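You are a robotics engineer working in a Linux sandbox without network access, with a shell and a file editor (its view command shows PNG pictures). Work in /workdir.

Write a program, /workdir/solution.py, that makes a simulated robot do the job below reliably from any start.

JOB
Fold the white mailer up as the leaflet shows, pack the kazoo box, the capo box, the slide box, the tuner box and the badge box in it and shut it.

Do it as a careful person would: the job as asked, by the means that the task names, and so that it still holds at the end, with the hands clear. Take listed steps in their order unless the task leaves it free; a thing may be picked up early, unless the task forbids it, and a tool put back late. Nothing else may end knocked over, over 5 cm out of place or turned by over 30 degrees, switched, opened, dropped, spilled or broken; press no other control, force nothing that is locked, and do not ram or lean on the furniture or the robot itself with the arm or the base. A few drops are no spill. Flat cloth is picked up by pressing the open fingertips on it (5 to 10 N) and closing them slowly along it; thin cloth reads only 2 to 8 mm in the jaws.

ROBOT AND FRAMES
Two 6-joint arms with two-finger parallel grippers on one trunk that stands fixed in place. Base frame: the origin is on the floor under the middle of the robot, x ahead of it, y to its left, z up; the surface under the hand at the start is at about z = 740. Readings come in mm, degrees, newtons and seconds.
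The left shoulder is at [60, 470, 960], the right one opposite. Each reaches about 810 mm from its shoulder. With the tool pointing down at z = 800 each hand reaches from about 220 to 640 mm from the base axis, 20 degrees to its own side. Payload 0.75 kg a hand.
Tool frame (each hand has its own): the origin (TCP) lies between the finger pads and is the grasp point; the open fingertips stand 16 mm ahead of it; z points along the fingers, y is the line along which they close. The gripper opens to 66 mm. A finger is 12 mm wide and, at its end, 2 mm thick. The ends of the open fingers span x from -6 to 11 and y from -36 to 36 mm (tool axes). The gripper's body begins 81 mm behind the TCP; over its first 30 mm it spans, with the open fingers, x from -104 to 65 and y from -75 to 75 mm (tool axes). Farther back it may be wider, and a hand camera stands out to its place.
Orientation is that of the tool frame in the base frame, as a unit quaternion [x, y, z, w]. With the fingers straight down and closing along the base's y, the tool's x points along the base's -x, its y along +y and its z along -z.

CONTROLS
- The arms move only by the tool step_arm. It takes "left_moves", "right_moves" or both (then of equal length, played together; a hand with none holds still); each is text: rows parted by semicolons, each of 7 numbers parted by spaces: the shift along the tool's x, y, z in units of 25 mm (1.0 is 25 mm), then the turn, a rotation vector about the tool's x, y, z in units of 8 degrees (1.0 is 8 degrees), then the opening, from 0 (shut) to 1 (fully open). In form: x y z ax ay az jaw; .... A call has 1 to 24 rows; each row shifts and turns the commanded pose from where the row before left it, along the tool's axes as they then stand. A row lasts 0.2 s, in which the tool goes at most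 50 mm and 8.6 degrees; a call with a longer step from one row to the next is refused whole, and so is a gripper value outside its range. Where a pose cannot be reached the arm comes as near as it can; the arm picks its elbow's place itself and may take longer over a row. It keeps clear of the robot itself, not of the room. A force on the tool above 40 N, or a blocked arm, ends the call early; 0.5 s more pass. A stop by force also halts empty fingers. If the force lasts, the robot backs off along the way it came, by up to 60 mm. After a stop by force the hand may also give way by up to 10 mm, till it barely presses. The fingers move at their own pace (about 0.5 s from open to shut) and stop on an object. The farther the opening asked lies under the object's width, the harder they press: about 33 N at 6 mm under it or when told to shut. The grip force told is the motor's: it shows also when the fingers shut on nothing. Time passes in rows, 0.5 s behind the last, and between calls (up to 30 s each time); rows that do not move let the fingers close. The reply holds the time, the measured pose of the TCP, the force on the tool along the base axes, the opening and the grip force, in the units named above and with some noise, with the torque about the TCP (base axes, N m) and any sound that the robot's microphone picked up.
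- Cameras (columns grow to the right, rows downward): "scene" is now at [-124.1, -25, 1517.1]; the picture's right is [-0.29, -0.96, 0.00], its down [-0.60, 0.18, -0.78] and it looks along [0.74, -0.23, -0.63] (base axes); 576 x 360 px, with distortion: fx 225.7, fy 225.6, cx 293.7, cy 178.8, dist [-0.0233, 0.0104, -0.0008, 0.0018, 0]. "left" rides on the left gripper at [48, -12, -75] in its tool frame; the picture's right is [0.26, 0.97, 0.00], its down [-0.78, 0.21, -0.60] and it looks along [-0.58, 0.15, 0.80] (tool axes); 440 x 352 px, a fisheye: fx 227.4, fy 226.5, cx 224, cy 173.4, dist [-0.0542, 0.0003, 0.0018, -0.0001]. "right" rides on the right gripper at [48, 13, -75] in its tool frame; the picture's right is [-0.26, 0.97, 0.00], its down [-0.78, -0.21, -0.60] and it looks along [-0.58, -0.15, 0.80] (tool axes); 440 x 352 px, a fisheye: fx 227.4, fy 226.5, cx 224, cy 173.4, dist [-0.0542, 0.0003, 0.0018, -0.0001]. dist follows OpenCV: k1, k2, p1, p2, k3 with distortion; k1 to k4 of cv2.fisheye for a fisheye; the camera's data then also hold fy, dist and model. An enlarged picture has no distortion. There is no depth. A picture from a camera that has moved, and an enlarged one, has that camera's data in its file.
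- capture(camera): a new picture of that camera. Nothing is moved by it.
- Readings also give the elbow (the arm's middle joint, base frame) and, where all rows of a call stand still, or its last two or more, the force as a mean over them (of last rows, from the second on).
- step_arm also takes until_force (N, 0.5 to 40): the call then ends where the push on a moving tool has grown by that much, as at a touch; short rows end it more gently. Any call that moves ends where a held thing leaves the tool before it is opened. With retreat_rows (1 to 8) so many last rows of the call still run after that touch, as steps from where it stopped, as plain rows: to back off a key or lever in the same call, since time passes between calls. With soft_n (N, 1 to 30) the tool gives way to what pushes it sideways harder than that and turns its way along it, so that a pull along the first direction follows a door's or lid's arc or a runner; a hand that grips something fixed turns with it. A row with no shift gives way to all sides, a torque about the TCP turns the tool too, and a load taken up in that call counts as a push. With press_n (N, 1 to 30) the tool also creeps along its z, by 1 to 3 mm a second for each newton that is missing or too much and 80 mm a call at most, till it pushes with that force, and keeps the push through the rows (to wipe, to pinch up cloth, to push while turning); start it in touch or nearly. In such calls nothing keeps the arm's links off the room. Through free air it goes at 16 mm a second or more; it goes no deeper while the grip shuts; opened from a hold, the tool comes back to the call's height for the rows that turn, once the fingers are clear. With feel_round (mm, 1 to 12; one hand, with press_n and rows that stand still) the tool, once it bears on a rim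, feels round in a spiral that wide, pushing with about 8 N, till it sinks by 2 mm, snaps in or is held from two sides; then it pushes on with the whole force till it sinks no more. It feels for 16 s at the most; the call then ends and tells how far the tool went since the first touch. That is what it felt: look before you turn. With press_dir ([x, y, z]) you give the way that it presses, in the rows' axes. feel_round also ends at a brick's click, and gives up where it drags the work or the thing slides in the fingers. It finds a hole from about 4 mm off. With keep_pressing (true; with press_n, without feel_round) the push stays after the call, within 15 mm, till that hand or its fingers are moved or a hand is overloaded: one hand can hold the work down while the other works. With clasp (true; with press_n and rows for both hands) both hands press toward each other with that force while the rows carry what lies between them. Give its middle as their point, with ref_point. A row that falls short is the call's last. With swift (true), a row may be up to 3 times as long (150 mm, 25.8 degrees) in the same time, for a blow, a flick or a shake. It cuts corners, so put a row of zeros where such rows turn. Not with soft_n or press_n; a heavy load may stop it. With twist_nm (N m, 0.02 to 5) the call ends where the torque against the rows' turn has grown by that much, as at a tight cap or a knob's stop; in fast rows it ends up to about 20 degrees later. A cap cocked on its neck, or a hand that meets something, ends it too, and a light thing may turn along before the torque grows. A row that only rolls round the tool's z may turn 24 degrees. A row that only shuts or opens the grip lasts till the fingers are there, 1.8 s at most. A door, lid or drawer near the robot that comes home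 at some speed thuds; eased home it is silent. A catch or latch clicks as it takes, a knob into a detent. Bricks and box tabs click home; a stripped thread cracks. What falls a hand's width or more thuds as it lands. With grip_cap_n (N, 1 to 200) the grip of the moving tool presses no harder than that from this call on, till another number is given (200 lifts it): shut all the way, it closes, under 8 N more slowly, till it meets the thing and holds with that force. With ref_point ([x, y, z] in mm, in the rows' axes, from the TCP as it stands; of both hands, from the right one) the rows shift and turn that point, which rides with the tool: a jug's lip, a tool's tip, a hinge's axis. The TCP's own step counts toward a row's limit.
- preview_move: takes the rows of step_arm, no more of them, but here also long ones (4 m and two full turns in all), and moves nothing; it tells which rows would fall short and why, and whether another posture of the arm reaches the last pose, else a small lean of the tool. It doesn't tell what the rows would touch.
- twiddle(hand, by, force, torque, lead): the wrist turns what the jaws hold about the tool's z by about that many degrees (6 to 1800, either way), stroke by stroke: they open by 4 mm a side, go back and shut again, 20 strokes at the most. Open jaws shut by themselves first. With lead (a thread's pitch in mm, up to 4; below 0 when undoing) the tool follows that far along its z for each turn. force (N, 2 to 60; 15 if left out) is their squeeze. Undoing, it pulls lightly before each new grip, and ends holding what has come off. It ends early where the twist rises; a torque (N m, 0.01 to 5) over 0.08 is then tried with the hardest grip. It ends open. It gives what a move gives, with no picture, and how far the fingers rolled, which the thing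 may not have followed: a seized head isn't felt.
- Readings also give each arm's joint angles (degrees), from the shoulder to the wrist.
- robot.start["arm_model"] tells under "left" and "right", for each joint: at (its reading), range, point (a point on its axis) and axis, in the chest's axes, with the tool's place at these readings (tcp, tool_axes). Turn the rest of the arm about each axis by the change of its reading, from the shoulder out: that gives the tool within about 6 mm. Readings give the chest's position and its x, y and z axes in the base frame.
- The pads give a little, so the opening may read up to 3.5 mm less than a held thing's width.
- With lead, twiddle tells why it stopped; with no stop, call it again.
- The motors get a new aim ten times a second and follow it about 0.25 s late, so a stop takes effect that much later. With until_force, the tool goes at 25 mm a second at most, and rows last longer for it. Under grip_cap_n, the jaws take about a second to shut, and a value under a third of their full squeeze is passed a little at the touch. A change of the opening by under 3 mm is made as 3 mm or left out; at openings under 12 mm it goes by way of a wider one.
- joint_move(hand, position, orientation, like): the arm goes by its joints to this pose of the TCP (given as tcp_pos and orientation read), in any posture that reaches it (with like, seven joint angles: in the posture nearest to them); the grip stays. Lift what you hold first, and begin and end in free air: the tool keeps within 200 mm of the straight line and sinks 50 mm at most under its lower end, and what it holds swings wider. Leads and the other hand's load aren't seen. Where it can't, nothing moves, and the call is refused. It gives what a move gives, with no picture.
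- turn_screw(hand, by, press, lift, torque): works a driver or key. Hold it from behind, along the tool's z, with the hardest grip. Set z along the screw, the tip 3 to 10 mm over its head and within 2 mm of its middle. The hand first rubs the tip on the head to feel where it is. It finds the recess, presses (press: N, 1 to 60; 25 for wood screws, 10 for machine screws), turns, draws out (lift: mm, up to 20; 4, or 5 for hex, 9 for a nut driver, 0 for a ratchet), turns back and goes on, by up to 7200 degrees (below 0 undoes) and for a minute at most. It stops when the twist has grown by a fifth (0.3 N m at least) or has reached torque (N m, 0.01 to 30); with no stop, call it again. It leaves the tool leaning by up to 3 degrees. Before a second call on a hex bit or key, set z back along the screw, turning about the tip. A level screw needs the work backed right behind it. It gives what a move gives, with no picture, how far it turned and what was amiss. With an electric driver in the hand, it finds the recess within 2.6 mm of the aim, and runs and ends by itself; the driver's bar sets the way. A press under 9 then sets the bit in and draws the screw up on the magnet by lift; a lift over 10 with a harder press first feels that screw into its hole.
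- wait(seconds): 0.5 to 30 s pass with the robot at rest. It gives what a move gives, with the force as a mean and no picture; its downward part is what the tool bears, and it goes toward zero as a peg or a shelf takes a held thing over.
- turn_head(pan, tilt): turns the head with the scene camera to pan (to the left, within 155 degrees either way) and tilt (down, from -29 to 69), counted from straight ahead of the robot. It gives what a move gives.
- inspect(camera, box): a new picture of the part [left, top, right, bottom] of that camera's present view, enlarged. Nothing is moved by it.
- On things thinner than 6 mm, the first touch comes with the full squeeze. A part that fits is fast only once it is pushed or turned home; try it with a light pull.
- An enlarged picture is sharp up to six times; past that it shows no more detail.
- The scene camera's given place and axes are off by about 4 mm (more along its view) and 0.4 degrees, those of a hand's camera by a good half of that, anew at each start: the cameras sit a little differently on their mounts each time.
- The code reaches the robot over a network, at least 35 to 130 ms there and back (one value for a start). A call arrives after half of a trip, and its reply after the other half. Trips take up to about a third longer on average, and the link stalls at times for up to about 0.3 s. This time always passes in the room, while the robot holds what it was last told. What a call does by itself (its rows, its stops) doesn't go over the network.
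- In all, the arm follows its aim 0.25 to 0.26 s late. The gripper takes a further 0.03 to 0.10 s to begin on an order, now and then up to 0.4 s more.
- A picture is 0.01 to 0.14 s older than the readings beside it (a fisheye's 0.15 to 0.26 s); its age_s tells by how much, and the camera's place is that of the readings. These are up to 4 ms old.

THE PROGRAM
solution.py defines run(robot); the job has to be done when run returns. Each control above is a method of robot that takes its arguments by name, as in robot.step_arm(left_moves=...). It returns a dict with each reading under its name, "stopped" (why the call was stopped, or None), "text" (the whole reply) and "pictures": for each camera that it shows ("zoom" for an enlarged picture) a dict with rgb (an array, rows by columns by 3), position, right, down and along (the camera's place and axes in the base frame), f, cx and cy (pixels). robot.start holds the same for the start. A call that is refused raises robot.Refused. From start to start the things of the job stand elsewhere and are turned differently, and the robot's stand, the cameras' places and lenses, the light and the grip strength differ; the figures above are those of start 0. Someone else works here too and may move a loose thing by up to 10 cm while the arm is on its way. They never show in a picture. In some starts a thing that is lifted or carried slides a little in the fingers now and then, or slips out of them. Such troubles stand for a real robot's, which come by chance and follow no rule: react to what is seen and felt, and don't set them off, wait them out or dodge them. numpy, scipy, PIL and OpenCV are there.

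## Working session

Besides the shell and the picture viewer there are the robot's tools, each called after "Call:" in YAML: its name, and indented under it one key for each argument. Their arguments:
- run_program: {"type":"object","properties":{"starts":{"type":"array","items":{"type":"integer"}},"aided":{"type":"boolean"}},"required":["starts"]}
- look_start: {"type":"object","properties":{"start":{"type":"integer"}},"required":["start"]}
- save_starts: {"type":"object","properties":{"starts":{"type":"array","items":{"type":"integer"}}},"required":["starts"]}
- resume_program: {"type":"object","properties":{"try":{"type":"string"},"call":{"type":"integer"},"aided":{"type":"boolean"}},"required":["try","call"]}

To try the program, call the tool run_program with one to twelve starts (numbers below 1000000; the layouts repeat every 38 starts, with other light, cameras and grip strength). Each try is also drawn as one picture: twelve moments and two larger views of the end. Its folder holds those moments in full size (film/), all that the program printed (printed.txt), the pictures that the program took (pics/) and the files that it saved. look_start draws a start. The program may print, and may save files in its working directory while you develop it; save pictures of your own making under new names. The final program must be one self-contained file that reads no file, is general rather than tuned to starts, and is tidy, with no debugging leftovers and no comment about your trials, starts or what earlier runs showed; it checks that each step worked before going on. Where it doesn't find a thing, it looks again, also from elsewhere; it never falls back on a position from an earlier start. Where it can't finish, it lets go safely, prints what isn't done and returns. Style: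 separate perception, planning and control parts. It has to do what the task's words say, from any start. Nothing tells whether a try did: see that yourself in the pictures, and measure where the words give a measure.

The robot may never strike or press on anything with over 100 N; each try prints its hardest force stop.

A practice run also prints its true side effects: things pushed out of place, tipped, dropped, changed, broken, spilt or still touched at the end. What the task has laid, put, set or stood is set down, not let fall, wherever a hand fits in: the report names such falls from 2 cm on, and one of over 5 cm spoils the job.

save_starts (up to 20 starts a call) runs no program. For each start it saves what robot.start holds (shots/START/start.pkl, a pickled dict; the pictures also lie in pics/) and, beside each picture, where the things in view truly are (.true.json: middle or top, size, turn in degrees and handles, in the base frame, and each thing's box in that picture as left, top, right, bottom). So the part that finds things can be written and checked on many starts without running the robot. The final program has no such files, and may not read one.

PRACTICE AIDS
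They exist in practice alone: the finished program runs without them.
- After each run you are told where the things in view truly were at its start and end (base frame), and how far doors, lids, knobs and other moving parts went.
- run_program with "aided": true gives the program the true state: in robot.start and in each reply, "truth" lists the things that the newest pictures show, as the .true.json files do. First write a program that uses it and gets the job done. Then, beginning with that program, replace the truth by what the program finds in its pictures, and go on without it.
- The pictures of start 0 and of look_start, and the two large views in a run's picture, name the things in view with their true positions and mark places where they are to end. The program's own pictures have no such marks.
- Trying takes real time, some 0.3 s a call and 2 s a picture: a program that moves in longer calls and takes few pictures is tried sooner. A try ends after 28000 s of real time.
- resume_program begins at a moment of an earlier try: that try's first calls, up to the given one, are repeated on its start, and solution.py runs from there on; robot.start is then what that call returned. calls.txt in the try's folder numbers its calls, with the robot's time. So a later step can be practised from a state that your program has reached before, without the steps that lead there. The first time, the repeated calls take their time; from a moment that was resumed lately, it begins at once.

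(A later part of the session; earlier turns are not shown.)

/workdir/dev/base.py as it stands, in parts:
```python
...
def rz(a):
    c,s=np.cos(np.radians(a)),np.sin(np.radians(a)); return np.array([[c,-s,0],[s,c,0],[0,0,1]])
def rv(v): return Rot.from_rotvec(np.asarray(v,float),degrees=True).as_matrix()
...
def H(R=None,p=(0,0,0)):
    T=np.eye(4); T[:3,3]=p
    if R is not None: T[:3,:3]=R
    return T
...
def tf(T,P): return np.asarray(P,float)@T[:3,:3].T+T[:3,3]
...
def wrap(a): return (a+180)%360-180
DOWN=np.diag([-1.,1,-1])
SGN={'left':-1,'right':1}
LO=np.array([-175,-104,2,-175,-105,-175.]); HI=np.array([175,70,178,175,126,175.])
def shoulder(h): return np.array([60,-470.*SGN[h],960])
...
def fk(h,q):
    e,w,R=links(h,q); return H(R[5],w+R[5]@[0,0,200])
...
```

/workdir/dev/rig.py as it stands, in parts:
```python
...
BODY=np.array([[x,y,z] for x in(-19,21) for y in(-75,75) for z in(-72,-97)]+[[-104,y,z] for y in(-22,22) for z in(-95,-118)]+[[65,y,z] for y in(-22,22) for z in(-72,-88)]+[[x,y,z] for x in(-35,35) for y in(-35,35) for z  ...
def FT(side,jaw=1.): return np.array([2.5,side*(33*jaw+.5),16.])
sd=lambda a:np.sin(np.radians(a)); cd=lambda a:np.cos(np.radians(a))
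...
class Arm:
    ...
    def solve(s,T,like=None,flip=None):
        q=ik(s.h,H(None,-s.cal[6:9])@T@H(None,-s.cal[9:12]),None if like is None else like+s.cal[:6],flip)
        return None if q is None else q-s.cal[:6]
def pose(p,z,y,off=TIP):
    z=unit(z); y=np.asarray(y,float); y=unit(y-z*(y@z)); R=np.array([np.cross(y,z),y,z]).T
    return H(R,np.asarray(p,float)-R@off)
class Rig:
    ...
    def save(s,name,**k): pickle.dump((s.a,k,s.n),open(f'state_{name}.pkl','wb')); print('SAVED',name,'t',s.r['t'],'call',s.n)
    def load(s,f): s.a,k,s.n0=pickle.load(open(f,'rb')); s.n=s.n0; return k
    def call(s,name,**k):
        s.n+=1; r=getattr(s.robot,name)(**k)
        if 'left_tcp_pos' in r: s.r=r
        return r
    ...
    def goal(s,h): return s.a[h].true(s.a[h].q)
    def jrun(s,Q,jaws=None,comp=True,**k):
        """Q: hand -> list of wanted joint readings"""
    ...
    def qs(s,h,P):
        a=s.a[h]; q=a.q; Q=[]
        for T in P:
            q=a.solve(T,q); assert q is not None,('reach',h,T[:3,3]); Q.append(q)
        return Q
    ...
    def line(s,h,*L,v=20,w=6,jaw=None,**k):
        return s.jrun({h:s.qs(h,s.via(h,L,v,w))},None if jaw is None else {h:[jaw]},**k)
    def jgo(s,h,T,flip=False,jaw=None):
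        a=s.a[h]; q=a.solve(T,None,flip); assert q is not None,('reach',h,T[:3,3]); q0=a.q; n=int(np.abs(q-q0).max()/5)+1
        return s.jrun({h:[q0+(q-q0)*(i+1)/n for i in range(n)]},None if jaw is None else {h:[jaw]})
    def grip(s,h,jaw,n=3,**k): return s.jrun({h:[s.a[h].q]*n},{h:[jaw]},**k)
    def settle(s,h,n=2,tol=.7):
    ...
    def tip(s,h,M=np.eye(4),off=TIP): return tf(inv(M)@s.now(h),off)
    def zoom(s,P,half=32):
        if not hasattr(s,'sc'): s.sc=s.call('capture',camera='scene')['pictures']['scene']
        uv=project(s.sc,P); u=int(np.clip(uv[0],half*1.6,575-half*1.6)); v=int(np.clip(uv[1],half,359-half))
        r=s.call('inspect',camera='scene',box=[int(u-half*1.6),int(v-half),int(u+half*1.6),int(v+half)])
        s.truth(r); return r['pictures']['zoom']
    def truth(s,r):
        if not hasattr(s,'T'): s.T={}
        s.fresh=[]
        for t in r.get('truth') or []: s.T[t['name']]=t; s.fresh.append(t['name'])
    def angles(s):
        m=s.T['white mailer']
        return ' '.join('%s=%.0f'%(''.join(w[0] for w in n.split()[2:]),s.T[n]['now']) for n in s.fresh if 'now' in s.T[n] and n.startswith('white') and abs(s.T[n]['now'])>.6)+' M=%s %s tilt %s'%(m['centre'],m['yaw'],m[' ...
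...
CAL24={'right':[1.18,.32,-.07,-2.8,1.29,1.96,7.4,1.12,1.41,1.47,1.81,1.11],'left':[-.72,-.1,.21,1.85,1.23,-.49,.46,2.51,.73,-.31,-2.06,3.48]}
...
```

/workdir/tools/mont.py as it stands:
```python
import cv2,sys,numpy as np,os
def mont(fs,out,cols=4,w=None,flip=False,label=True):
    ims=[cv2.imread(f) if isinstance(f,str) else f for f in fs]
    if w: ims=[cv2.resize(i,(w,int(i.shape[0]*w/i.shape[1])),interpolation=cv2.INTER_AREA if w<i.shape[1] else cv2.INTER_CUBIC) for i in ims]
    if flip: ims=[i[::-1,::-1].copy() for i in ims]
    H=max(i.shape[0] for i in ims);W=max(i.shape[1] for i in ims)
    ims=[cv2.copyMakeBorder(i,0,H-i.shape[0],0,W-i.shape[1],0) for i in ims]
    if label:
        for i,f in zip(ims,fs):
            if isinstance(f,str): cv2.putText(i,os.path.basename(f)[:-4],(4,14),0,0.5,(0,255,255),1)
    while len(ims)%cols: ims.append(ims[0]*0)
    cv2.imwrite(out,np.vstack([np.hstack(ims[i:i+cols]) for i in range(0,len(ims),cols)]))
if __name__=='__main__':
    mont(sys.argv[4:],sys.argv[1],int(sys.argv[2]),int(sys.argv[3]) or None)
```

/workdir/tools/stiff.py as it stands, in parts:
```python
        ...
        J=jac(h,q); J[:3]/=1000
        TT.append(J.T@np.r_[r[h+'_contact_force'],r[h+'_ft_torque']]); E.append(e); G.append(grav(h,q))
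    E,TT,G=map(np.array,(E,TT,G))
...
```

Call:
run_program:
  starts: [24]
  aided: true

```text
start 24: the program ran to its end; ended at 109 s after 62 calls; force stops 0; side effects: none; picture: runs/021_start24/film.png
truly, at the start (base frame, mm): white mailer middle [394.0, -132.0, 741.0], turned -165.0 degrees; kazoo box middle [549.0, 202.0, 760.0], turned -100.0 degrees; white mailer inside top [395.0, -134.0, 743.0], turned -165.0 degrees; capo box middle [478.0, 219.0, 759.0], turned -107.0 degrees; slide box middle [407.0, 236.0, 761.0], turned -98.0 degrees; tuner box middle [342.0, 297.0, 760.0], turned -106.0 degrees; badge box middle [322.0, 211.0, 758.0], turned -99.0 degrees; white mailer front wall middle [364.0, -18.0, 741.0], turned to -0.0 degrees (shut 90.0, open 0.0); order board middle [434.0, 230.0, 744.0], turned -103.0 degrees; white mailer wall top middle [357.0, 11.0, 741.0], turned to -0.0 degrees (shut 90.0, open 0.0); white mailer inner wall middle [349.0, 39.0, 741.0], turned to -0.0 degrees (shut 90.0, open 0.0); white mailer right front ear middle [236.0, -52.0, 741.0], turned to -0.0 degrees (shut 90.0, open 0.0); white mailer right side middle [265.0, -166.0, 741.0], turned to 0.0 degrees (shut 90.0, open 0.0); white mailer left front ear middle [493.0, 15.0, 741.0], turned to -0.0 degrees (shut 90.0, open 0.0); white mailer left side middle [523.0, -99.0, 741.0], turned to 0.0 degrees (shut 90.0, open 0.0); white mailer back wall middle [424.0, -247.0, 741.0], turned to -0.0 degrees (shut 90.0, open 0.0)
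truly, at the end (base frame, mm): white mailer middle [337.0, -150.0, 742.0], turned -168.0 degrees; kazoo box middle [549.0, 202.0, 760.0], turned -100.0 degrees; white mailer inside top [337.0, -152.0, 743.0], turned -168.0 degrees; capo box middle [478.0, 219.0, 759.0], turned -107.0 degrees; slide box middle [407.0, 236.0, 761.0], turned -98.0 degrees; tuner box middle [342.0, 297.0, 760.0], turned -106.0 degrees; badge box middle [322.0, 211.0, 758.0], turned -99.0 degrees; white mailer left side middle [463.0, -125.0, 757.0], turned to 35.6 degrees (shut 90.0, open 0.0); white mailer left back ear middle [486.0, -240.0, 757.0], turned to 0.1 degrees (shut 90.0, open 0.0); white mailer left front ear middle [439.0, -10.0, 757.0], turned to -0.0 degrees (shut 90.0, open 0.0); white mailer back wall middle [361.0, -266.0, 742.0], turned to -0.1 degrees (shut 90.0, open 0.0); white mailer front wall middle [313.0, -35.0, 742.0], turned to 0.0 degrees (shut 90.0, open 0.0); white mailer left lid wing middle [504.0, -356.0, 742.0], turned to 0.1 degrees (shut 90.0, open 0.0); white mailer wall top middle [307.0, -5.0, 742.0], turned to -0.0 degrees (shut 90.0, open 0.0); white mailer inner wall middle [301.0, 23.0, 742.0], turned to -0.0 degrees (shut 90.0, open 0.0); white mailer lid middle [383.0, -377.0, 741.0], turned to 0.0 degrees (shut 90.0, open 0.0)
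truly, parts that move: white mailer front wall turns from 90 (shut) to 0 (open) degrees: -0 at the start, -0 to 0.3 on the way, 0 at the end; white mailer wall top turns from 90 (shut) to 0 (open) degrees: -0 at the start, -0 to -0 on the way, -0 at the end; white mailer inner wall turns from 90 (shut) to 0 (open) degrees: -0 at the start, -0 to -0 on the way, -0 at the end; white mailer right front ear turns from 90 (shut) to 0 (open) degrees: -0 at the start, -0 to -0 on the way, -0 at the end; white mailer right side turns from 90 (shut) to 0 (open) degrees: 0 at the start, 0 to 0 on the way, 0 at the end; white mailer left front ear turns from 90 (shut) to 0 (open) degrees: -0 at the start, -0 to -0 on the way, -0 at the end; white mailer left side turns from 90 (shut) to 0 (open) degrees: 0 at the start, 0 to 73.6 on the way, 35.6 at the end; white mailer back wall turns from 90 (shut) to 0 (open) degrees: -0 at the start, -0.1 to 0.3 on the way, -0.1 at the end
T0 -3
shut [-95.8  32.5   0.3] -2 21.8 62.3 9.3  M=[395.0, -132.0, 741.0] -165.0
12 [-96.2  31.2   0.3] 12 14.7 61.2 10.3 ls=17 M=[391.0, -134.0, 741.0] -166.0
26 [-98.5  30.8   0.4] 24 14.1 58.6 8.5 ls=31 M=[383.0, -135.0, 741.0] -167.0
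40 [-108.    29.4    1.1] 37 11.4 49.9 9.7 ls=39 M=[374.0, -136.0, 741.0] -168.0
STOP stopped in row 1 (right hand): the held thing left the tool; the commanded pose is now the measured 
open [-104.2   28.1    1.7] 39 -4.0 65.2 0.1 ls=15 M=[372.0, -137.0, 741.0] -167.0
up [-123.4   26.4  127. ] 1 -1.9 65.5 0.1 ls=15 M=[370.0, -138.0, 741.0] -167.0
SAVED 0 t 35.0 call 22
T0 0
shut [-91.5  31.4   0.1] -0 27.9 64.7 10.2 ls=15 M=[370.0, -139.0, 741.0] -167.0
12 [-94.8  32.3   0.8] 12 11.1 60.3 6.3 ls=30 M=[367.0, -140.0, 741.0] -167.0
26 [-107.3   31.9    1.2] 24 10.7 48.4 9.9 ls=39 M=[355.0, -144.0, 741.0] -168.0
40 [-107.8   28.7    1.1] 38 6.7 48.1 10.8 ls=53 M=[352.0, -144.0, 741.0] -170.0
open [-104.1   32.6    1.8] 39 -1.9 66.1 0.0 ls=25 M=[353.0, -145.0, 741.0] -168.0
up [-117.2   26.   122.6] 0 -0.9 66.1 0.0 ls=25 M=[353.0, -145.0, 741.0] -168.0
SAVED 1 t 61.4 call 41
T0 0
shut [-90.1  35.7  -0.1] -0 36.2 61.5 9.7 ls=25 M=[355.0, -144.0, 741.0] -168.0
12 [-100.2   34.6    1. ] 12 6.2 50.2 2.9 ls=40 M=[350.0, -146.0, 741.0] -168.0
26 [-106.5   33.7    1.5] 25 3.9 44.1 9.7 ls=52 M=[341.0, -148.0, 741.0] -169.0
40 [-108.1   32.7    3.3] 38 5.4 41.5 9.3 ls=66 M=[336.0, -149.0, 741.0] -170.0
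open [-100.7   37.2    2.7] 39 -2.9 65.8 0.1 ls=36 M=[337.0, -150.0, 742.0] -168.0
up [-116.3   29.3  122. ] 0 -0.4 65.8 0.0 ls=36 M=[337.0, -150.0, 742.0] -168.0
SAVED 2 t 88.6 call 60
wait [-118.2   29.   122.4] -0 0.8 65.8 0.1 ls=36 M=[337.0, -150.0, 742.0] -168.0
```

```bash
cd /workdir; cat > dev/model.py <<'E'
from base import *
# name: parent, hinge point (flat), outward direction (flat), outline
def rect(x0,x1,y0,y1): return [(x0,y0),(x1,y0),(x1,y1),(x0,y1)]
def sym(h): return h+[(-x,y) for x,y in h[::-1]]
PAN={'base':(None,(0,0),(0,0),rect(-106.5,106.5,-91.7,91.6)),
 'front wall':('base',(0,-91.7),(0,-1),sym([(106.5,-91.7),(106.5,-144.7)])),
 'wall top':('front wall',(0,-144.7),(0,-1),sym([(102.8,-144.7),(102.8,-151.5)])),
 'inner wall':('wall top',(0,-151.5),(0,-1),sym([(102.6,-151.5),(99.7,-202.5),(76.2,-202.5),(73.3,-205.5),(43,-205.5),(40.3,-202.5)])),
 'back wall':('base',(0,91.6),(0,1),sym([(106,91.6),(106,144.6)])),
 'lid':('back wall',(0,144.6),(0,1),sym([(101,144.6),(101,317.6)])),
 'lid flap':('lid',(0,317.6),(0,1),sym([(96.6,317.6),(85,363.5)]))}
for n,s in (('left',-1),('right',1)):
    m=lambda P:[(s*x,y) for x,y in P]
    PAN[n+' side']=('base',(s*106.5,0),(s,0),m(rect(106.5,158.8,-88.2,88.2)))
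    for e,t in (('front',-1),('back',1)):
        PAN[f'{n} {e} ear']=(n+' side',(s*133,t*88.2),(0,t),m([(x,t*y) for x,y in [(109.7,88.2),(156.8,88.2),(156.8,128),(146.5,147.8),(109.7,147.8)]]))
    PAN[n+' lid wing']=('lid',(s*101,240),(s,0),m([(101,151.5),(110,153.5),(118,159),(128,169),(138,184),(146,201),(146,294.5),(101,312.5)]))
def place(M,A,n):
    """flat coordinates -> base"""
    par,p,o,_=PAN[n]
    if par is None: return M
    c=np.array([*p,1.5]); R=rv(np.cross([*o,0],[0,0,1])*A.get(n,0))
    return place(M,A,par)@H(R,c-R@c)
def hinge(M,A,n,along=0):
    """origin on the hinge at the parent's underside, x inward, z the parent's upper normal"""
    par,p,o,_=PAN[n]; u=-np.array([*o,0.]); v=np.cross([0,0,1],u)
    return place(M,A,par)@H(np.array([u,v,[0,0,1]]).T,np.array([*p,0])+np.abs(v)*along)
E
cat >> dev/rig.py <<'E'
from model import *
def state(g):
    A={n:g.T['white mailer '+n]['now'] for n in PAN if 'white mailer '+n in g.T}; M=g.M()
    P=[];Q=[]
    for n in PAN:
        k='white mailer '+n
        if k in g.fresh and n in CEN: P.append(tf(place(np.eye(4),A,n),[*CEN[n],1.5])[:2]); Q.append(g.T[k]['centre'][:2])
    if len(P)>2:
        P=np.array(P+[[0,0]]); Q=np.array(Q+[M[:2,3]]); p=P-P.mean(0); q=Q-Q.mean(0)
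        y=np.degrees(np.arctan2((p[:,0]*q[:,1]-p[:,1]*q[:,0]).sum(),(p*q).sum())); y0=g.T['white mailer']['yaw']
        M[:3,:3]=rz(y0+np.clip(wrap(y-y0),-.5,.5))
    return M,A
CEN={n:(np.min(v[3],0)+np.max(v[3],0))/2 for n,v in PAN.items() if n!='base'}
def rebase(g,h):
    a=g.a[h]; a.F=np.zeros(3); q=g.q(h); T=fk(h,q-(a.up+a.dn)/2)
    g.call('joint_move',hand=h,position=T[:3,3].tolist(),orientation=Rot.from_matrix(T[:3,:3]).as_quat().tolist(),like=np.insert(q,2,0).tolist())
    a.qc=q-(a.up+a.dn)/2; a.q=q; a.dir*=0
def feasible(g,h,P,flip=False):
    a=g.a[h]; q=a.solve(P[0],None,flip); m=1e9
    for T in P:
        if q is None: return -1e9
        q=a.solve(T,q)
        if q is None: return -1e9
        m=min(m,(q-LO).min(),(HI-q).min()-2,abs(q[4])-12)
    return m
def look(g,n,half=40):
    M,A=state(g) if hasattr(g,'T') and 'white mailer' in g.T else (g.M(),{})
    g.zoom(tf(place(M,A,n),[*CEN[n],0]) if n!='base' else M[:3,3],half); return state(g)
def ratchet(g,h,n,along,L,S=8,N=18,lean=42,top=150,th0=None):
    M,A=look(g,n); F=hinge(M,A,n,along); th=A[n] if th0 is None else th0
    a=min(62.5-L*cd(th)-1.5*sd(th),58); s=max(L*sd(th)-1.5,0); p0=-3 if th<5 else 0 if th<40 else 5 if th<60 else 15
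    def stick(p):
        ey=np.array([-cd(p),sd(p)]); c=np.array([a,1.5])+s*np.array([sd(p),cd(p)]); b=c@ey
        return -b+np.sqrt(max(b*b-c@c+L*L,0))-.087*s
    if th<30: path=[(p,stick(p)) for p in np.arange(p0,lean+.1,1.5)]
    else:
        d1=(1.5+a*sd(top)+1.5*cd(top))/sd(top-lean); d0=min(stick(p0),64); k=np.linspace(0,1,30)
        path=[(p0+(lean-p0)*min(t*1.6,1),d0+(d1-d0)*t) for t in k]
    def W(sg,x,z,p,d): return F@pose([x,0,z],[-sd(p),0,-cd(p)],[sg,0,0],FT(sg,d/66))
    sg=max((1,-1),key=lambda sg:feasible(g,h,[W(sg,a,80,p0,66)]+[W(sg,a,1,p,d) for p,d in path[::4]]))
    g.jgo(h,W(sg,a,85,p0,66),jaw=1.); g.line(h,W(sg,a,10,p0,66),v=12); g.settle(h); g.line(h,W(sg,a,1,p0,66),v=3)
    dn=lambda:(g.goal(h)[:3,:3].T@[0,0,-1.]).tolist()
    def rep(t):
        M,A=look(g,n); print('  ',t,g.tip(h,hinge(M,A,n,along),FT(sg,g.r[h+'_opening']/66)),g.r[h+'_contact_force'][2],g.r[h+'_opening'],g.r[h+'_finger_force'],'angle',A[n])
    g.grip(h,1.,n=3,press_n=N*.7,press_dir=dn(),keep_pressing=True)
    sq=4 if th<30 else 0
    g.jrun({h:g.qs(h,[W(sg,a,1,p0,path[0][1])]*3)},{h:[(path[0][1]-sq-2)/66]},grip_cap_n=S,press_n=N,press_dir=dn(),keep_pressing=True); rep('shut a=%.0f'%a)
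    for part in np.array_split(np.array(path),2):
        r=g.jrun({h:g.qs(h,[W(sg,a,1,p,d) for p,d in part])},{h:[(d-sq)/66 for p,d in part]},press_n=N,press_dir=dn(),keep_pressing=True); rep(part[-1].round())
        if r['stopped']: break
    return F,W,sg,a,path
def release(g,h,F):
    g.stops=0; T=g.goal(h)
    g.line(h,H(None,[0,0,12])@T,v=4,jaw=1.); g.line(h,H(None,[0,0,100])@T,v=15); rebase(g,h)
E
cat > solution.py <<'E'
import sys; sys.path.insert(0,'/workdir/dev')
from rig import *
def run(robot):
    g=Rig(robot); g.truth(robot.start); M=g.M()
    for h in SGN: g.a[h].cal=np.array(CAL24[h])
    L,R='left','right'; h=R; a=g.a[h]
    g.jgo(L,H(DOWN,[250,350,1000]))
    n='left side'
    for i in range(5):
        F,*_=ratchet(g,h,n,30,52.3,S=8 if i<2 else 14,lean=(32,45,45,40,35)[i],top=(0,0,120,145,160)[i]); release(g,h,F)
        M,A=look(g,n); print('rest',A[n],g.angles()); g.save(str(i))
E
python3 tools/dry.py 24
```

```text
dry ok 48 calls 389 rows
```

Call:
run_program:
  starts: [24]
  aided: true

```text
start 24: the program ran to its end; ended at 121 s after 89 calls; force stops 0; side effects: none; picture: runs/022_start24/film.png
truly, at the start (base frame, mm): white mailer middle [394.0, -132.0, 741.0], turned -165.0 degrees; kazoo box middle [549.0, 202.0, 760.0], turned -100.0 degrees; white mailer inside top [395.0, -134.0, 743.0], turned -165.0 degrees; capo box middle [478.0, 219.0, 759.0], turned -107.0 degrees; slide box middle [407.0, 236.0, 761.0], turned -98.0 degrees; tuner box middle [342.0, 297.0, 760.0], turned -106.0 degrees; badge box middle [322.0, 211.0, 758.0], turned -99.0 degrees; white mailer front wall middle [364.0, -18.0, 741.0], turned to -0.0 degrees (shut 90.0, open 0.0); order board middle [434.0, 230.0,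 744.0], turned -103.0 degrees; white mailer wall top middle [357.0, 11.0, 741.0], turned to -0.0 degrees (shut 90.0, open 0.0); white mailer inner wall middle [349.0, 39.0, 741.0], turned to -0.0 degrees (shut 90.0, open 0.0); white mailer right front ear middle [236.0, -52.0, 741.0], turned to -0.0 degrees (shut 90.0, open 0.0); white mailer right side middle [265.0, -166.0, 741.0], turned to 0.0 degrees (shut 90.0, open 0.0); white mailer left front ear middle [493.0, 15.0, 741.0], turned to -0.0 degrees (shut 90.0, open 0.0); white mailer left side middle [523.0, -99.0, 741.0], turned to 0.0 degrees (shut 90.0, open 0.0); white mailer back wall middle [424.0, -247.0, 741.0], turned to -0.0 degrees (shut 90.0, open 0.0)
truly, at the end (base frame, mm): white mailer middle [413.0, -124.0, 742.0], turned 179.0 degrees; kazoo box middle [549.0, 202.0, 760.0], turned -100.0 degrees; white mailer inside top [413.0, -126.0, 743.0], turned 179.0 degrees; capo box middle [478.0, 219.0, 759.0], turned -107.0 degrees; slide box middle [407.0, 236.0, 761.0], turned -98.0 degrees; tuner box middle [342.0, 297.0, 760.0], turned -106.0 degrees; badge box middle [322.0, 211.0, 758.0], turned -99.0 degrees; white mailer left side middle [546.0, -126.0, 742.0], turned to 0.5 degrees (shut 90.0, open 0.0); white mailer left back ear middle [544.0, -244.0, 742.0], turned to 0.8 degrees (shut 90.0, open 0.0); white mailer back wall middle [411.0, -243.0, 742.0], turned to -0.0 degrees (shut 90.0, open 0.0); white mailer left front ear middle [547.0, -8.0, 742.0], turned to 0.6 degrees (shut 90.0, open 0.0); white mailer front wall middle [414.0, -6.0, 742.0], turned to 0.1 degrees (shut 90.0, open 0.0); white mailer left lid wing middle [533.0, -361.0, 742.0], turned to 0.9 degrees (shut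 90.0, open 0.0); white mailer wall top middle [414.0, 24.0, 742.0], turned to -0.0 degrees (shut 90.0, open 0.0); white mailer lid middle [410.0, -356.0, 741.0], turned to 0.0 degrees (shut 90.0, open 0.0); white mailer inner wall middle [415.0, 53.0, 742.0], turned to -0.0 degrees (shut 90.0, open 0.0)
truly, parts that move: white mailer front wall turns from 90 (shut) to 0 (open) degrees: -0 at the start, -0 to 0.6 on the way, 0.1 at the end; white mailer wall top turns from 90 (shut) to 0 (open) degrees: -0 at the start, -0 to -0 on the way, -0 at the end; white mailer inner wall turns from 90 (shut) to 0 (open) degrees: -0 at the start, -0 to -0 on the way, -0 at the end; white mailer right front ear turns from 90 (shut) to 0 (open) degrees: -0 at the start, -0 to 0.1 on the way, 0.1 at the end; white mailer right side turns from 90 (shut) to 0 (open) degrees: 0 at the start, 0 to 1 on the way, 0.9 at the end; white mailer left front ear turns from 90 (shut) to 0 (open) degrees: -0 at the start, -0 to 0.6 on the way, 0.6 at the end; white mailer left side turns from 90 (shut) to 0 (open) degrees: 0 at the start, -0.2 to 1.4 on the way, 0.5 at the end; white mailer back wall turns from 90 (shut) to 0 (open) degrees: -0 at the start, -2.1 to 0.1 on the way, -0 at the end
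   shut a=10 [ 3.4 -0.2  0.7] 9.1 58.6 5.2 angle 1.4
   [14. 62.] [ 2.5 -0.2  1. ] 20.4 57.1 0.7 angle 1.4
   [32. 60.] [ 2.3 -0.4  2.7] 20.7 56.0 0.0 angle 1.4
rest 1.3 ls=1 M=[391.0, -129.0, 741.0] -165.0 tilt 0
SAVED 0 t 22.0 call 19
   shut a=10 [10.5 -2.   0.8] 6.5 61.8 5.6 angle 0.5
   [21. 61.] [ 9.2 -1.4  0.3] 21.5 58.0 0.1 angle 1.3
   [45. 58.] [ 9.2 -1.5 -0.1] 20.7 53.4 0.1 angle 1.3
rest 1.3 ls=1 bw=-2 l=-1 M=[392.0, -125.0, 794.0] -165.0 tilt 1
SAVED 1 t 50.9 call 37
   shut a=10 [ 41.2 -26.2   1.6] 9.4 56.3 0.3 angle -0.0
   [21. 61.] [ 42.7 -26.6   0.3] 20.4 57.1 0.1 angle 0.1
   [45. 58.] [ 42.2 -27.3  -0. ] 20.5 52.2 0.0 angle 0.1
rest 0.2 rs=1 M=[426.0, -128.0, 742.0] 179.0 tilt 0
SAVED 2 t 74.3 call 54
   shut a=10 [5.6 3.2 0.7] 6.4 57.1 3.6 angle 0.4
   [18. 61.] [ 5.3  3.  -0.1] 20.9 56.0 0.1 angle 1.0
   [39. 59.] [4.2 3.1 0.2] 20.7 54.8 0.1 angle 1.0
rest 1.0 ls=1 llw=1 M=[420.0, -124.0, 741.0] 180.0 tilt 0
SAVED 3 t 96.6 call 71
   shut a=10 [ 4.1 -0.9  0.6] 7.7 59.2 6.6 angle 0.9
   [15. 62.] [ 3.7 -0.9  1. ] 20.6 57.1 0.6 angle 0.5
   [34. 59.] [ 4.2 -1.3  2.6] 19.0 56.0 0.0 angle 0.5
rest 0.5 lbe=1 llw=1 M=[413.0, -124.0, 742.0] 179.0 tilt 0
SAVED 4 t 120.9 call 89
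```

```bash
cd /workdir; ls runs/022_start24/pics/*zoom.png | sed -n '2,11p' | xargs python3 tools/mont.py view/a.png 3 500; sed -n 1,38p runs/022_start24/calls.txt | tr '\n' ';'
```

```text
1 1.9 s step_arm;2 2.0 s capture;3 2.1 s inspect;4 4.8 s step_arm;5 6.8 s step_arm;6 7.6 s step_arm;7 8.3 s step_arm;8 9.7 s step_arm;9 11.0 s step_arm;10 12.1 s step_arm;11 12.2 s inspect;12 15.2 s step_arm;13 15.2 s inspect;14 18.2 s step_arm;15 18.3 s inspect;16 19.4 s step_arm;17 21.2 s step_arm;18 22.0 s joint_move;19 22.1 s inspect;20 22.1 s inspect;21 27.5 s step_arm;22 31.7 s step_arm;23 33.6 s step_arm;24 34.4 s step_arm;25 35.2 s step_arm;26 36.5 s step_arm;27 37.7 s step_arm;28 38.9 s step_arm;29 38.9 s inspect;30 42.9 s step_arm;31 43.0 s inspect;32 46.7 s step_arm;33 46.8 s inspect;34 48.4 s step_arm;35 50.1 s step_arm;36 50.9 s joint_move;37 51.0 s inspect;38 51.0 s inspect;
```

View /workdir/view/a.png

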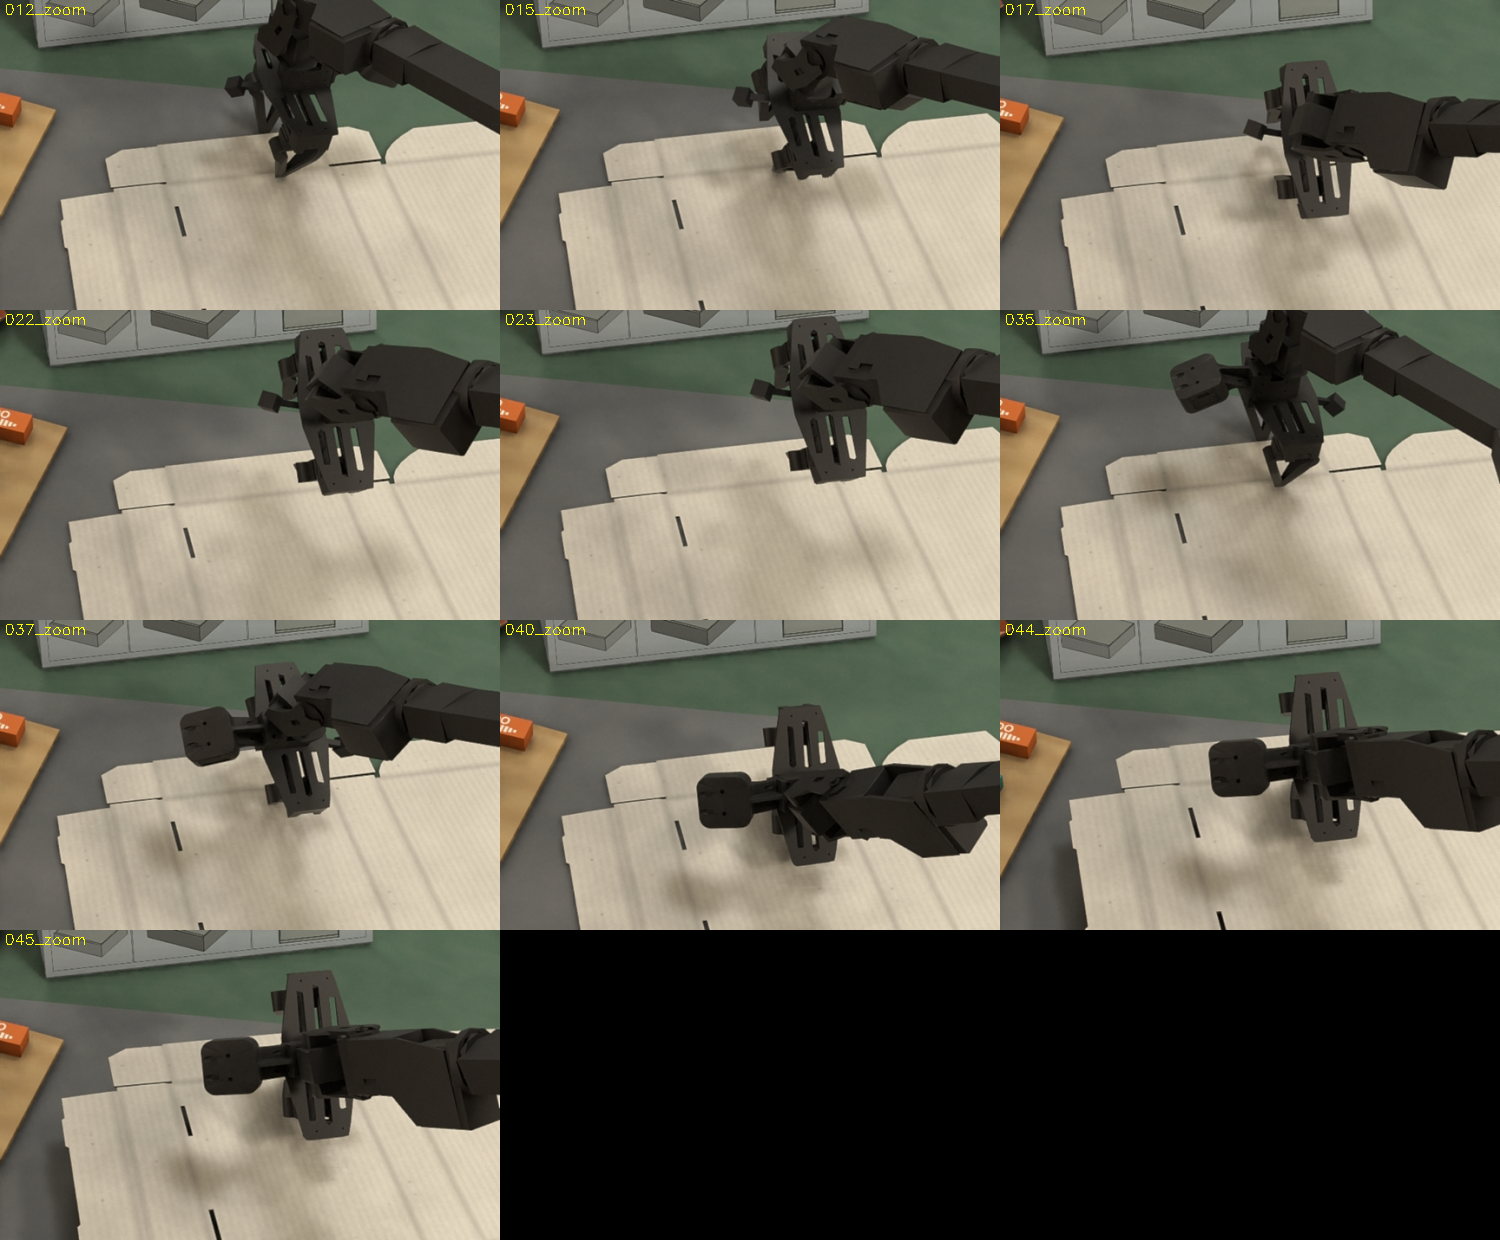

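```bash
cd /workdir; python3 - <<'E'
s=open('dev/rig.py').read()
i=s.index("    dn=lambda:"); j=s.index("    return F,W,sg,a,path")
s=s[:i]+'''    def rep(t):
        M,A=look(g,n); print('  ',t,g.tip(h,hinge(M,A,n,along),FT(sg,g.r[h+'_opening']/66)),g.r[h+'_contact_force'][2],g.r[h+'_opening'],g.r[h+'_finger_force'],'angle',A[n])
    arm=g.a[h]; arm.F=np.array([0,0,-N*.7]); arm.Fp=FT(sg,1); g.grip(h,1.,n=2)
    if th<30:
        g.grip(h,45/66,n=3,grip_cap_n=S); rep('shut a=%.0f'%a)
    arm.F=np.array([0,0,-N*1.])
    for part in np.array_split(np.array(path),parts):
        arm.Fp=FT(sg,part[len(part)//2,1]/66)
        r=g.jrun({h:g.qs(h,[W(sg,a,1,p,d) for p,d in part])},{h:[(45 if th<30 else d)/66 for p,d in part]},grip_cap_n=S); rep(part[-1].round())
        if r['stopped']: break
'''+s[j:]
s=s.replace("top=150,th0=None","top=150,th0=None,parts=2")
s=s.replace("""    g.line(h,H(None,[0,0,12])@T,v=4,jaw=1.); g.line(h,H(None,[0,0,100])@T,v=15); rebase(g,h)""","""    g.a[h].F=np.zeros(3); g.line(h,H(None,[0,0,5])@T,v=4,jaw=1.); g.line(h,H(None,[0,0,100])@T,v=15)""")
open('dev/rig.py','w').write(s)
E
cat > solution.py <<'E'
import sys; sys.path.insert(0,'/workdir/dev')
from rig import *
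def run(robot):
    g=Rig(robot); g.truth(robot.start); g.load('/workdir/runs/021_start24/state_2.pkl')
    L,R='left','right'; h=R; a=g.a[h]
    n='left side'
    for i in range(3):
        F,*_=ratchet(g,h,n,30,52.3,S=25,N=14,lean=(42,40,35)[i],top=(120,145,160)[i],parts=6); release(g,h,F)
        M,A=look(g,n); print('rest',A[n],g.angles()); g.save(str(i))
E
python3 tools/dry.py 24 runs/021_start24/state_2.pkl
```

```text
dry ok 40 calls 207 rows
```

Call:
resume_program:
  try: "runs/021_start24"
  call: 60
  aided: true

```text
start 24: the program ran to its end; ended at 159 s after 71 calls; force stops 2, the hardest at 46 N; side effects: none; picture: runs/023_start24/film.png
truly, at the start (base frame, mm): white mailer middle [394.0, -132.0, 741.0], turned -165.0 degrees; kazoo box middle [549.0, 202.0, 760.0], turned -100.0 degrees; white mailer inside top [395.0, -134.0, 743.0], turned -165.0 degrees; capo box middle [478.0, 219.0, 759.0], turned -107.0 degrees; slide box middle [407.0, 236.0, 761.0], turned -98.0 degrees; tuner box middle [342.0, 297.0, 760.0], turned -106.0 degrees; badge box middle [322.0, 211.0, 758.0], turned -99.0 degrees; white mailer front wall middle [364.0, -18.0, 741.0], turned to -0.0 degrees (shut 90.0, open 0.0); order board middle [434.0, 230.0, 744.0], turned -103.0 degrees; white mailer wall top middle [357.0, 11.0, 741.0], turned to -0.0 degrees (shut 90.0, open 0.0); white mailer inner wall middle [349.0, 39.0, 741.0], turned to -0.0 degrees (shut 90.0, open 0.0); white mailer right front ear middle [236.0, -52.0, 741.0], turned to -0.0 degrees (shut 90.0, open 0.0); white mailer right side middle [265.0, -166.0, 741.0], turned to 0.0 degrees (shut 90.0, open 0.0); white mailer left front ear middle [493.0, 15.0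, 741.0], turned to -0.0 degrees (shut 90.0, open 0.0); white mailer left side middle [523.0, -99.0, 741.0], turned to 0.0 degrees (shut 90.0, open 0.0); white mailer back wall middle [424.0, -247.0, 741.0], turned to -0.0 degrees (shut 90.0, open 0.0)
truly, at the end (base frame, mm): white mailer middle [277.0, -178.0, 741.0], turned -167.0 degrees; kazoo box middle [549.0, 202.0, 760.0], turned -100.0 degrees; white mailer inside top [277.0, -180.0, 743.0], turned -167.0 degrees; capo box middle [478.0, 219.0, 759.0], turned -107.0 degrees; slide box middle [407.0, 236.0, 761.0], turned -98.0 degrees; tuner box middle [342.0, 297.0, 760.0], turned -106.0 degrees; badge box middle [322.0, 211.0, 758.0], turned -99.0 degrees; white mailer left side middle [405.0, -149.0, 751.0], turned to 21.0 degrees (shut 90.0, open 0.0); white mailer left back ear middle [430.0, -264.0, 751.0], turned to 0.9 degrees (shut 90.0, open 0.0); white mailer left front ear middle [380.0, -35.0, 751.0], turned to 0.2 degrees (shut 90.0, open 0.0); white mailer back wall middle [303.0, -293.0, 741.0], turned to -0.0 degrees (shut 90.0, open 0.0); white mailer front wall middle [251.0, -62.0, 742.0], turned to 0.3 degrees (shut 90.0, open 0.0); white mailer wall top middle [245.0, -33.0, 742.0], turned to -0.0 degrees (shut 90.0, open 0.0); white mailer left lid wing middle [448.0, -380.0, 742.0], turned to 0.4 degrees (shut 90.0, open 0.0); white mailer inner wall middle [238.0, -5.0, 742.0], turned to -0.1 degrees (shut 90.0, open 0.0); white mailer lid middle [327.0, -404.0, 741.0], turned to 0.0 degrees (shut 90.0, open 0.0)
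truly, parts that move: white mailer front wall turns from 90 (shut) to 0 (open) degrees: -0 at the start, -0 to 0.9 on the way, 0.3 at the end; white mailer wall top turns from 90 (shut) to 0 (open) degrees: -0 at the start, -0.1 to -0 on the way, -0 at the end; white mailer inner wall turns from 90 (shut) to 0 (open) degrees: -0 at the start, -0.1 to -0 on the way, -0.1 at the end; white mailer right front ear turns from 90 (shut) to 0 (open) degrees: -0 at the start, -0 to -0 on the way, -0 at the end; white mailer right side turns from 90 (shut) to 0 (open) degrees: 0 at the start, 0 to 0.3 on the way, 0.3 at the end; white mailer left front ear turns from 90 (shut) to 0 (open) degrees: -0 at the start, -0.1 to 0.4 on the way, 0.2 at the end; white mailer left side turns from 90 (shut) to 0 (open) degrees: 0 at the start, -0.1 to 73.6 on the way, 21 at the end; white mailer back wall turns from 90 (shut) to 0 (open) degrees: -0 at the start, -0.1 to 0.3 on the way, -0 at the end
   [ 9. 53.] [17.   1.7  1. ] 6.3 52.2 0.0 angle 13.2
   [21. 46.] [17.1  1.7  1.1] 4.5 46.4 0.1 angle 15.8
   [32. 39.] [16.8  1.4  1. ] 6.9 38.9 0.2 angle 15.8
   [42. 32.] [17.   0.6  0.7] 23.9 32.2 0.2 angle 15.8
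   [42. 25.] [16.7  0.6  0.8] 24.0 24.6 0.1 angle 15.8
   [42. 18.] [16.6  0.8  0.7] 24.3 18.8 0.0 angle 15.8
STOP stopped in row 2 (right hand): the force on the tool passed its limit at 46 N (the readings are from
rest 16.5 ls=16 M=[316.0, -165.0, 741.0] -167.0 tilt 0
SAVED 0 t 109.1 call 83
STOP stopped in row 1 (right hand): the force on the tool passed its limit at 43 N (the readings are from
   shut a=12 [21.5  5.9  1.3] 0.7 64.4 0.1 angle 0.2
   [ 6. 60.] [11.8  5.2  1. ] 5.5 44.9 0.0 angle 8.8
   [14. 59.] [11.6  5.9  1.1] 4.9 44.7 0.1 angle 12.2
   [21. 58.] [11.9  5.8  1.2] 4.6 44.7 0.1 angle 12.2
   [27. 57.] [11.7  5.3  1.4] 3.4 44.4 0.1 angle 12.2
   [33. 56.] [10.9  5.7  1.6] 2.3 44.4 0.0 angle 12.2
   [39. 55.] [11.7  5.   1.1] 15.4 44.4 0.0 angle 12.3
rest 12.3 ls=12 lbe=1 M=[301.0, -170.0, 742.0] -166.0 tilt 0
SAVED 1 t 131.9 call 107
   shut a=11 [13.6  1.2  0.6] 32.0 64.1 20.1 angle 12.2
   [ 4. 61.] [-2.9  2.9  1.9] 6.0 47.3 8.6 angle 19.5
   [10. 60.] [-2.9  1.9  2.5] 4.1 46.7 6.7 angle 24.9
   [16. 60.] [-3.3  2.1  2.8] 4.7 46.7 6.6 angle 30.5
   [22. 59.] [-3.3  2.5  3.1] 5.9 46.7 5.6 angle 36.0
   [28. 58.] [-3.2  2.1  3.2] 3.9 46.4 6.2 angle 41.8
   [34. 57.] [-3.2  1.9  3.5] 3.0 46.4 6.3 angle 47.3
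rest 21.0 ls=21 lbe=1 M=[277.0, -178.0, 741.0] -167.0 tilt 0
SAVED 2 t 158.7 call 131
```

```bash
cd /workdir; cat runs/008_start24/solution.py; python3 - <<'E'
import pickle,numpy as np
np.set_printoptions(suppress=True,linewidth=200,precision=2)
d=pickle.load(open('runs/008_start24/fr.pkl','rb')); print(type(d),len(d)); print(d[0])
E
```

```text
import sys,pickle; sys.path.insert(0,'/workdir/dev')
from arm0 import *
def zoom(robot,P,half):
    global sc
    uv=project(sc,P); return robot.inspect(camera='scene',box=[int(uv[0]-half*1.6),int(uv[1]-half),int(uv[0]+half*1.6),int(uv[1]+half)])
def run(robot):
    global sc
    g=Rig(robot); rng=np.random.default_rng(1); log=[]
    sc=robot.start['pictures']['scene']
    g.go('left',H(DOWN,[300,300,1050]))
    c=sc['position']; P=np.array([424,-250,740.]); v=unit(P-c); p=c+v*620
    z=unit(np.cross(v,[0,0,1])); z=-z if z[1]<0 else z
    pics=[]
    for x in (v,np.cross(z,v)):
      for jaw in (1,0):
        R=np.array([x,np.cross(z,x),z]).T; T=H(R,p+z*60)
        q=ik('right',T); print(q)
        r=robot.joint_move(hand='right',position=T[:3,3],orientation=Rot.from_matrix(R).as_quat()); g.cmd['right']=T
        r=g.go('right',T,jaw=jaw,hold=3); print(joints(r,'right'),r['right_opening'])
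        pics.append((r,zoom(robot,p,42)['pictures']['zoom']))
    pickle.dump(pics,open('grip.pkl','wb'))
    for h in SGN:
        q0=np.array([40,25,90,0,65,20.]); T=fk(h,q0)
        robot.joint_move(hand=h,position=T[:3,3],orientation=Rot.from_matrix(T[:3,:3]).as_quat(),like=np.insert(q0,2,0)); g.cmd[h]=T
        q=q0.copy()
        for i in range(90):
            for _ in range(100):
                amp=rng.choice([.4,1.5,6,15]); q1=q+rng.normal(0,amp,6)*[.5,.7,1,1.5,1.5,2]
                T=fk(h,q1)
                if 850<T[2,3]<1000 and 280<T[0,3]<480 and T[1,3]*SGN[h]<-50 and 25<q1[4]<100 and abs(q1[3])<70 and abs(q1[5])<120 and 30<q1[2]<130: break
            else: continue
            n=int(np.abs(q1-q).max()/rng.choice([1,3]))+1; n=min(n,22); n=max(n,int(np.abs(q1-q).sum()/8)+1)
            if n>22: continue
            r=g.path(h,[fk(h,q+(q1-q)*(k+1)/n) for k in range(n)]); qa=ik(h,reading(r,h),q1); f=r[h+'_contact_force']
            r=robot.wait(seconds=1); qb=ik(h,reading(r,h),q1)
            log.append((h,q,q1,qa,qb,n,f)); q=q1
        g.go(h,H(DOWN,[250,-350*SGN[h],1050]))
    pickle.dump(log,open('fr.pkl','wb'))
<class 'list'> 180
('left', array([40., 25., 90.,  0., 65., 20.]), array([40.62, 25.35, 88.05,  2.04, 66.  , 18.39]), array([40.49, 25.76, 88.63,  1.7 , 65.79, 18.7 ]), array([40.51, 25.8 , 88.44,  1.93, 66.08, 18.41]), 1, [-7.0, 6.9, -0.6])
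```

```bash
cd /workdir; cat > solution.py <<'E'
import sys; sys.path.insert(0,'/workdir/dev')
from rig import *
def run(robot):
    g=Rig(robot); rng=np.random.default_rng(1); log=[]
    park=lambda h:g.jgo(h,H(DOWN,[280,-500*SGN[h],1050]))
    park('right')
    for h in ('left','right'):
        a=g.a[h]; k=0
        while k<16:
            r=260+k*30; y=shoulder(h)[1]+SGN[h]*np.sqrt(max(r*r-280**2,0))
            t=rng.uniform(0,40); az=rng.uniform(0,360); ya=rng.uniform(-90,90)
            T=pose([340,y,850],[sd(t)*cd(az),sd(t)*sd(az),-cd(t)],[sd(ya),cd(ya),0]); q=a.solve(T)
            if q is None or (q<LO+10).any() or (q>HI-10).any() or q[4]<22 or q[2]<25 or tf(T,BODY)[:,0].min()<200: continue
            k+=1; g.jgo(h,T); s=rng.choice([-1,1],6)
            for rep in range(3):
                for sg in (1,-1):
                    n=(2,4,8)[rep]; q0=a.q; q1=q+s*sg*1.8
                    g.jrun({h:[q0+(q1-q0)*(i+1)/n for i in range(n)]})
                    log.append((h,q1-q0,n,a.qc,g.q(h),g.r[h+'_contact_force'],g.r[h+'_ft_torque']))
                if rep==1:
                    g.call('wait',seconds=3); log.append((h,q1-q0,0,a.qc,g.q(h),g.r[h+'_contact_force'],g.r[h+'_ft_torque']))
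                if rep==0: s=rng.choice([-1,1],6)
        park(h)
    pickle.dump(log,open('fr.pkl','wb'))
E
python3 tools/dry.py 24
```

```text
dry ok 231 calls 1384 rows
```

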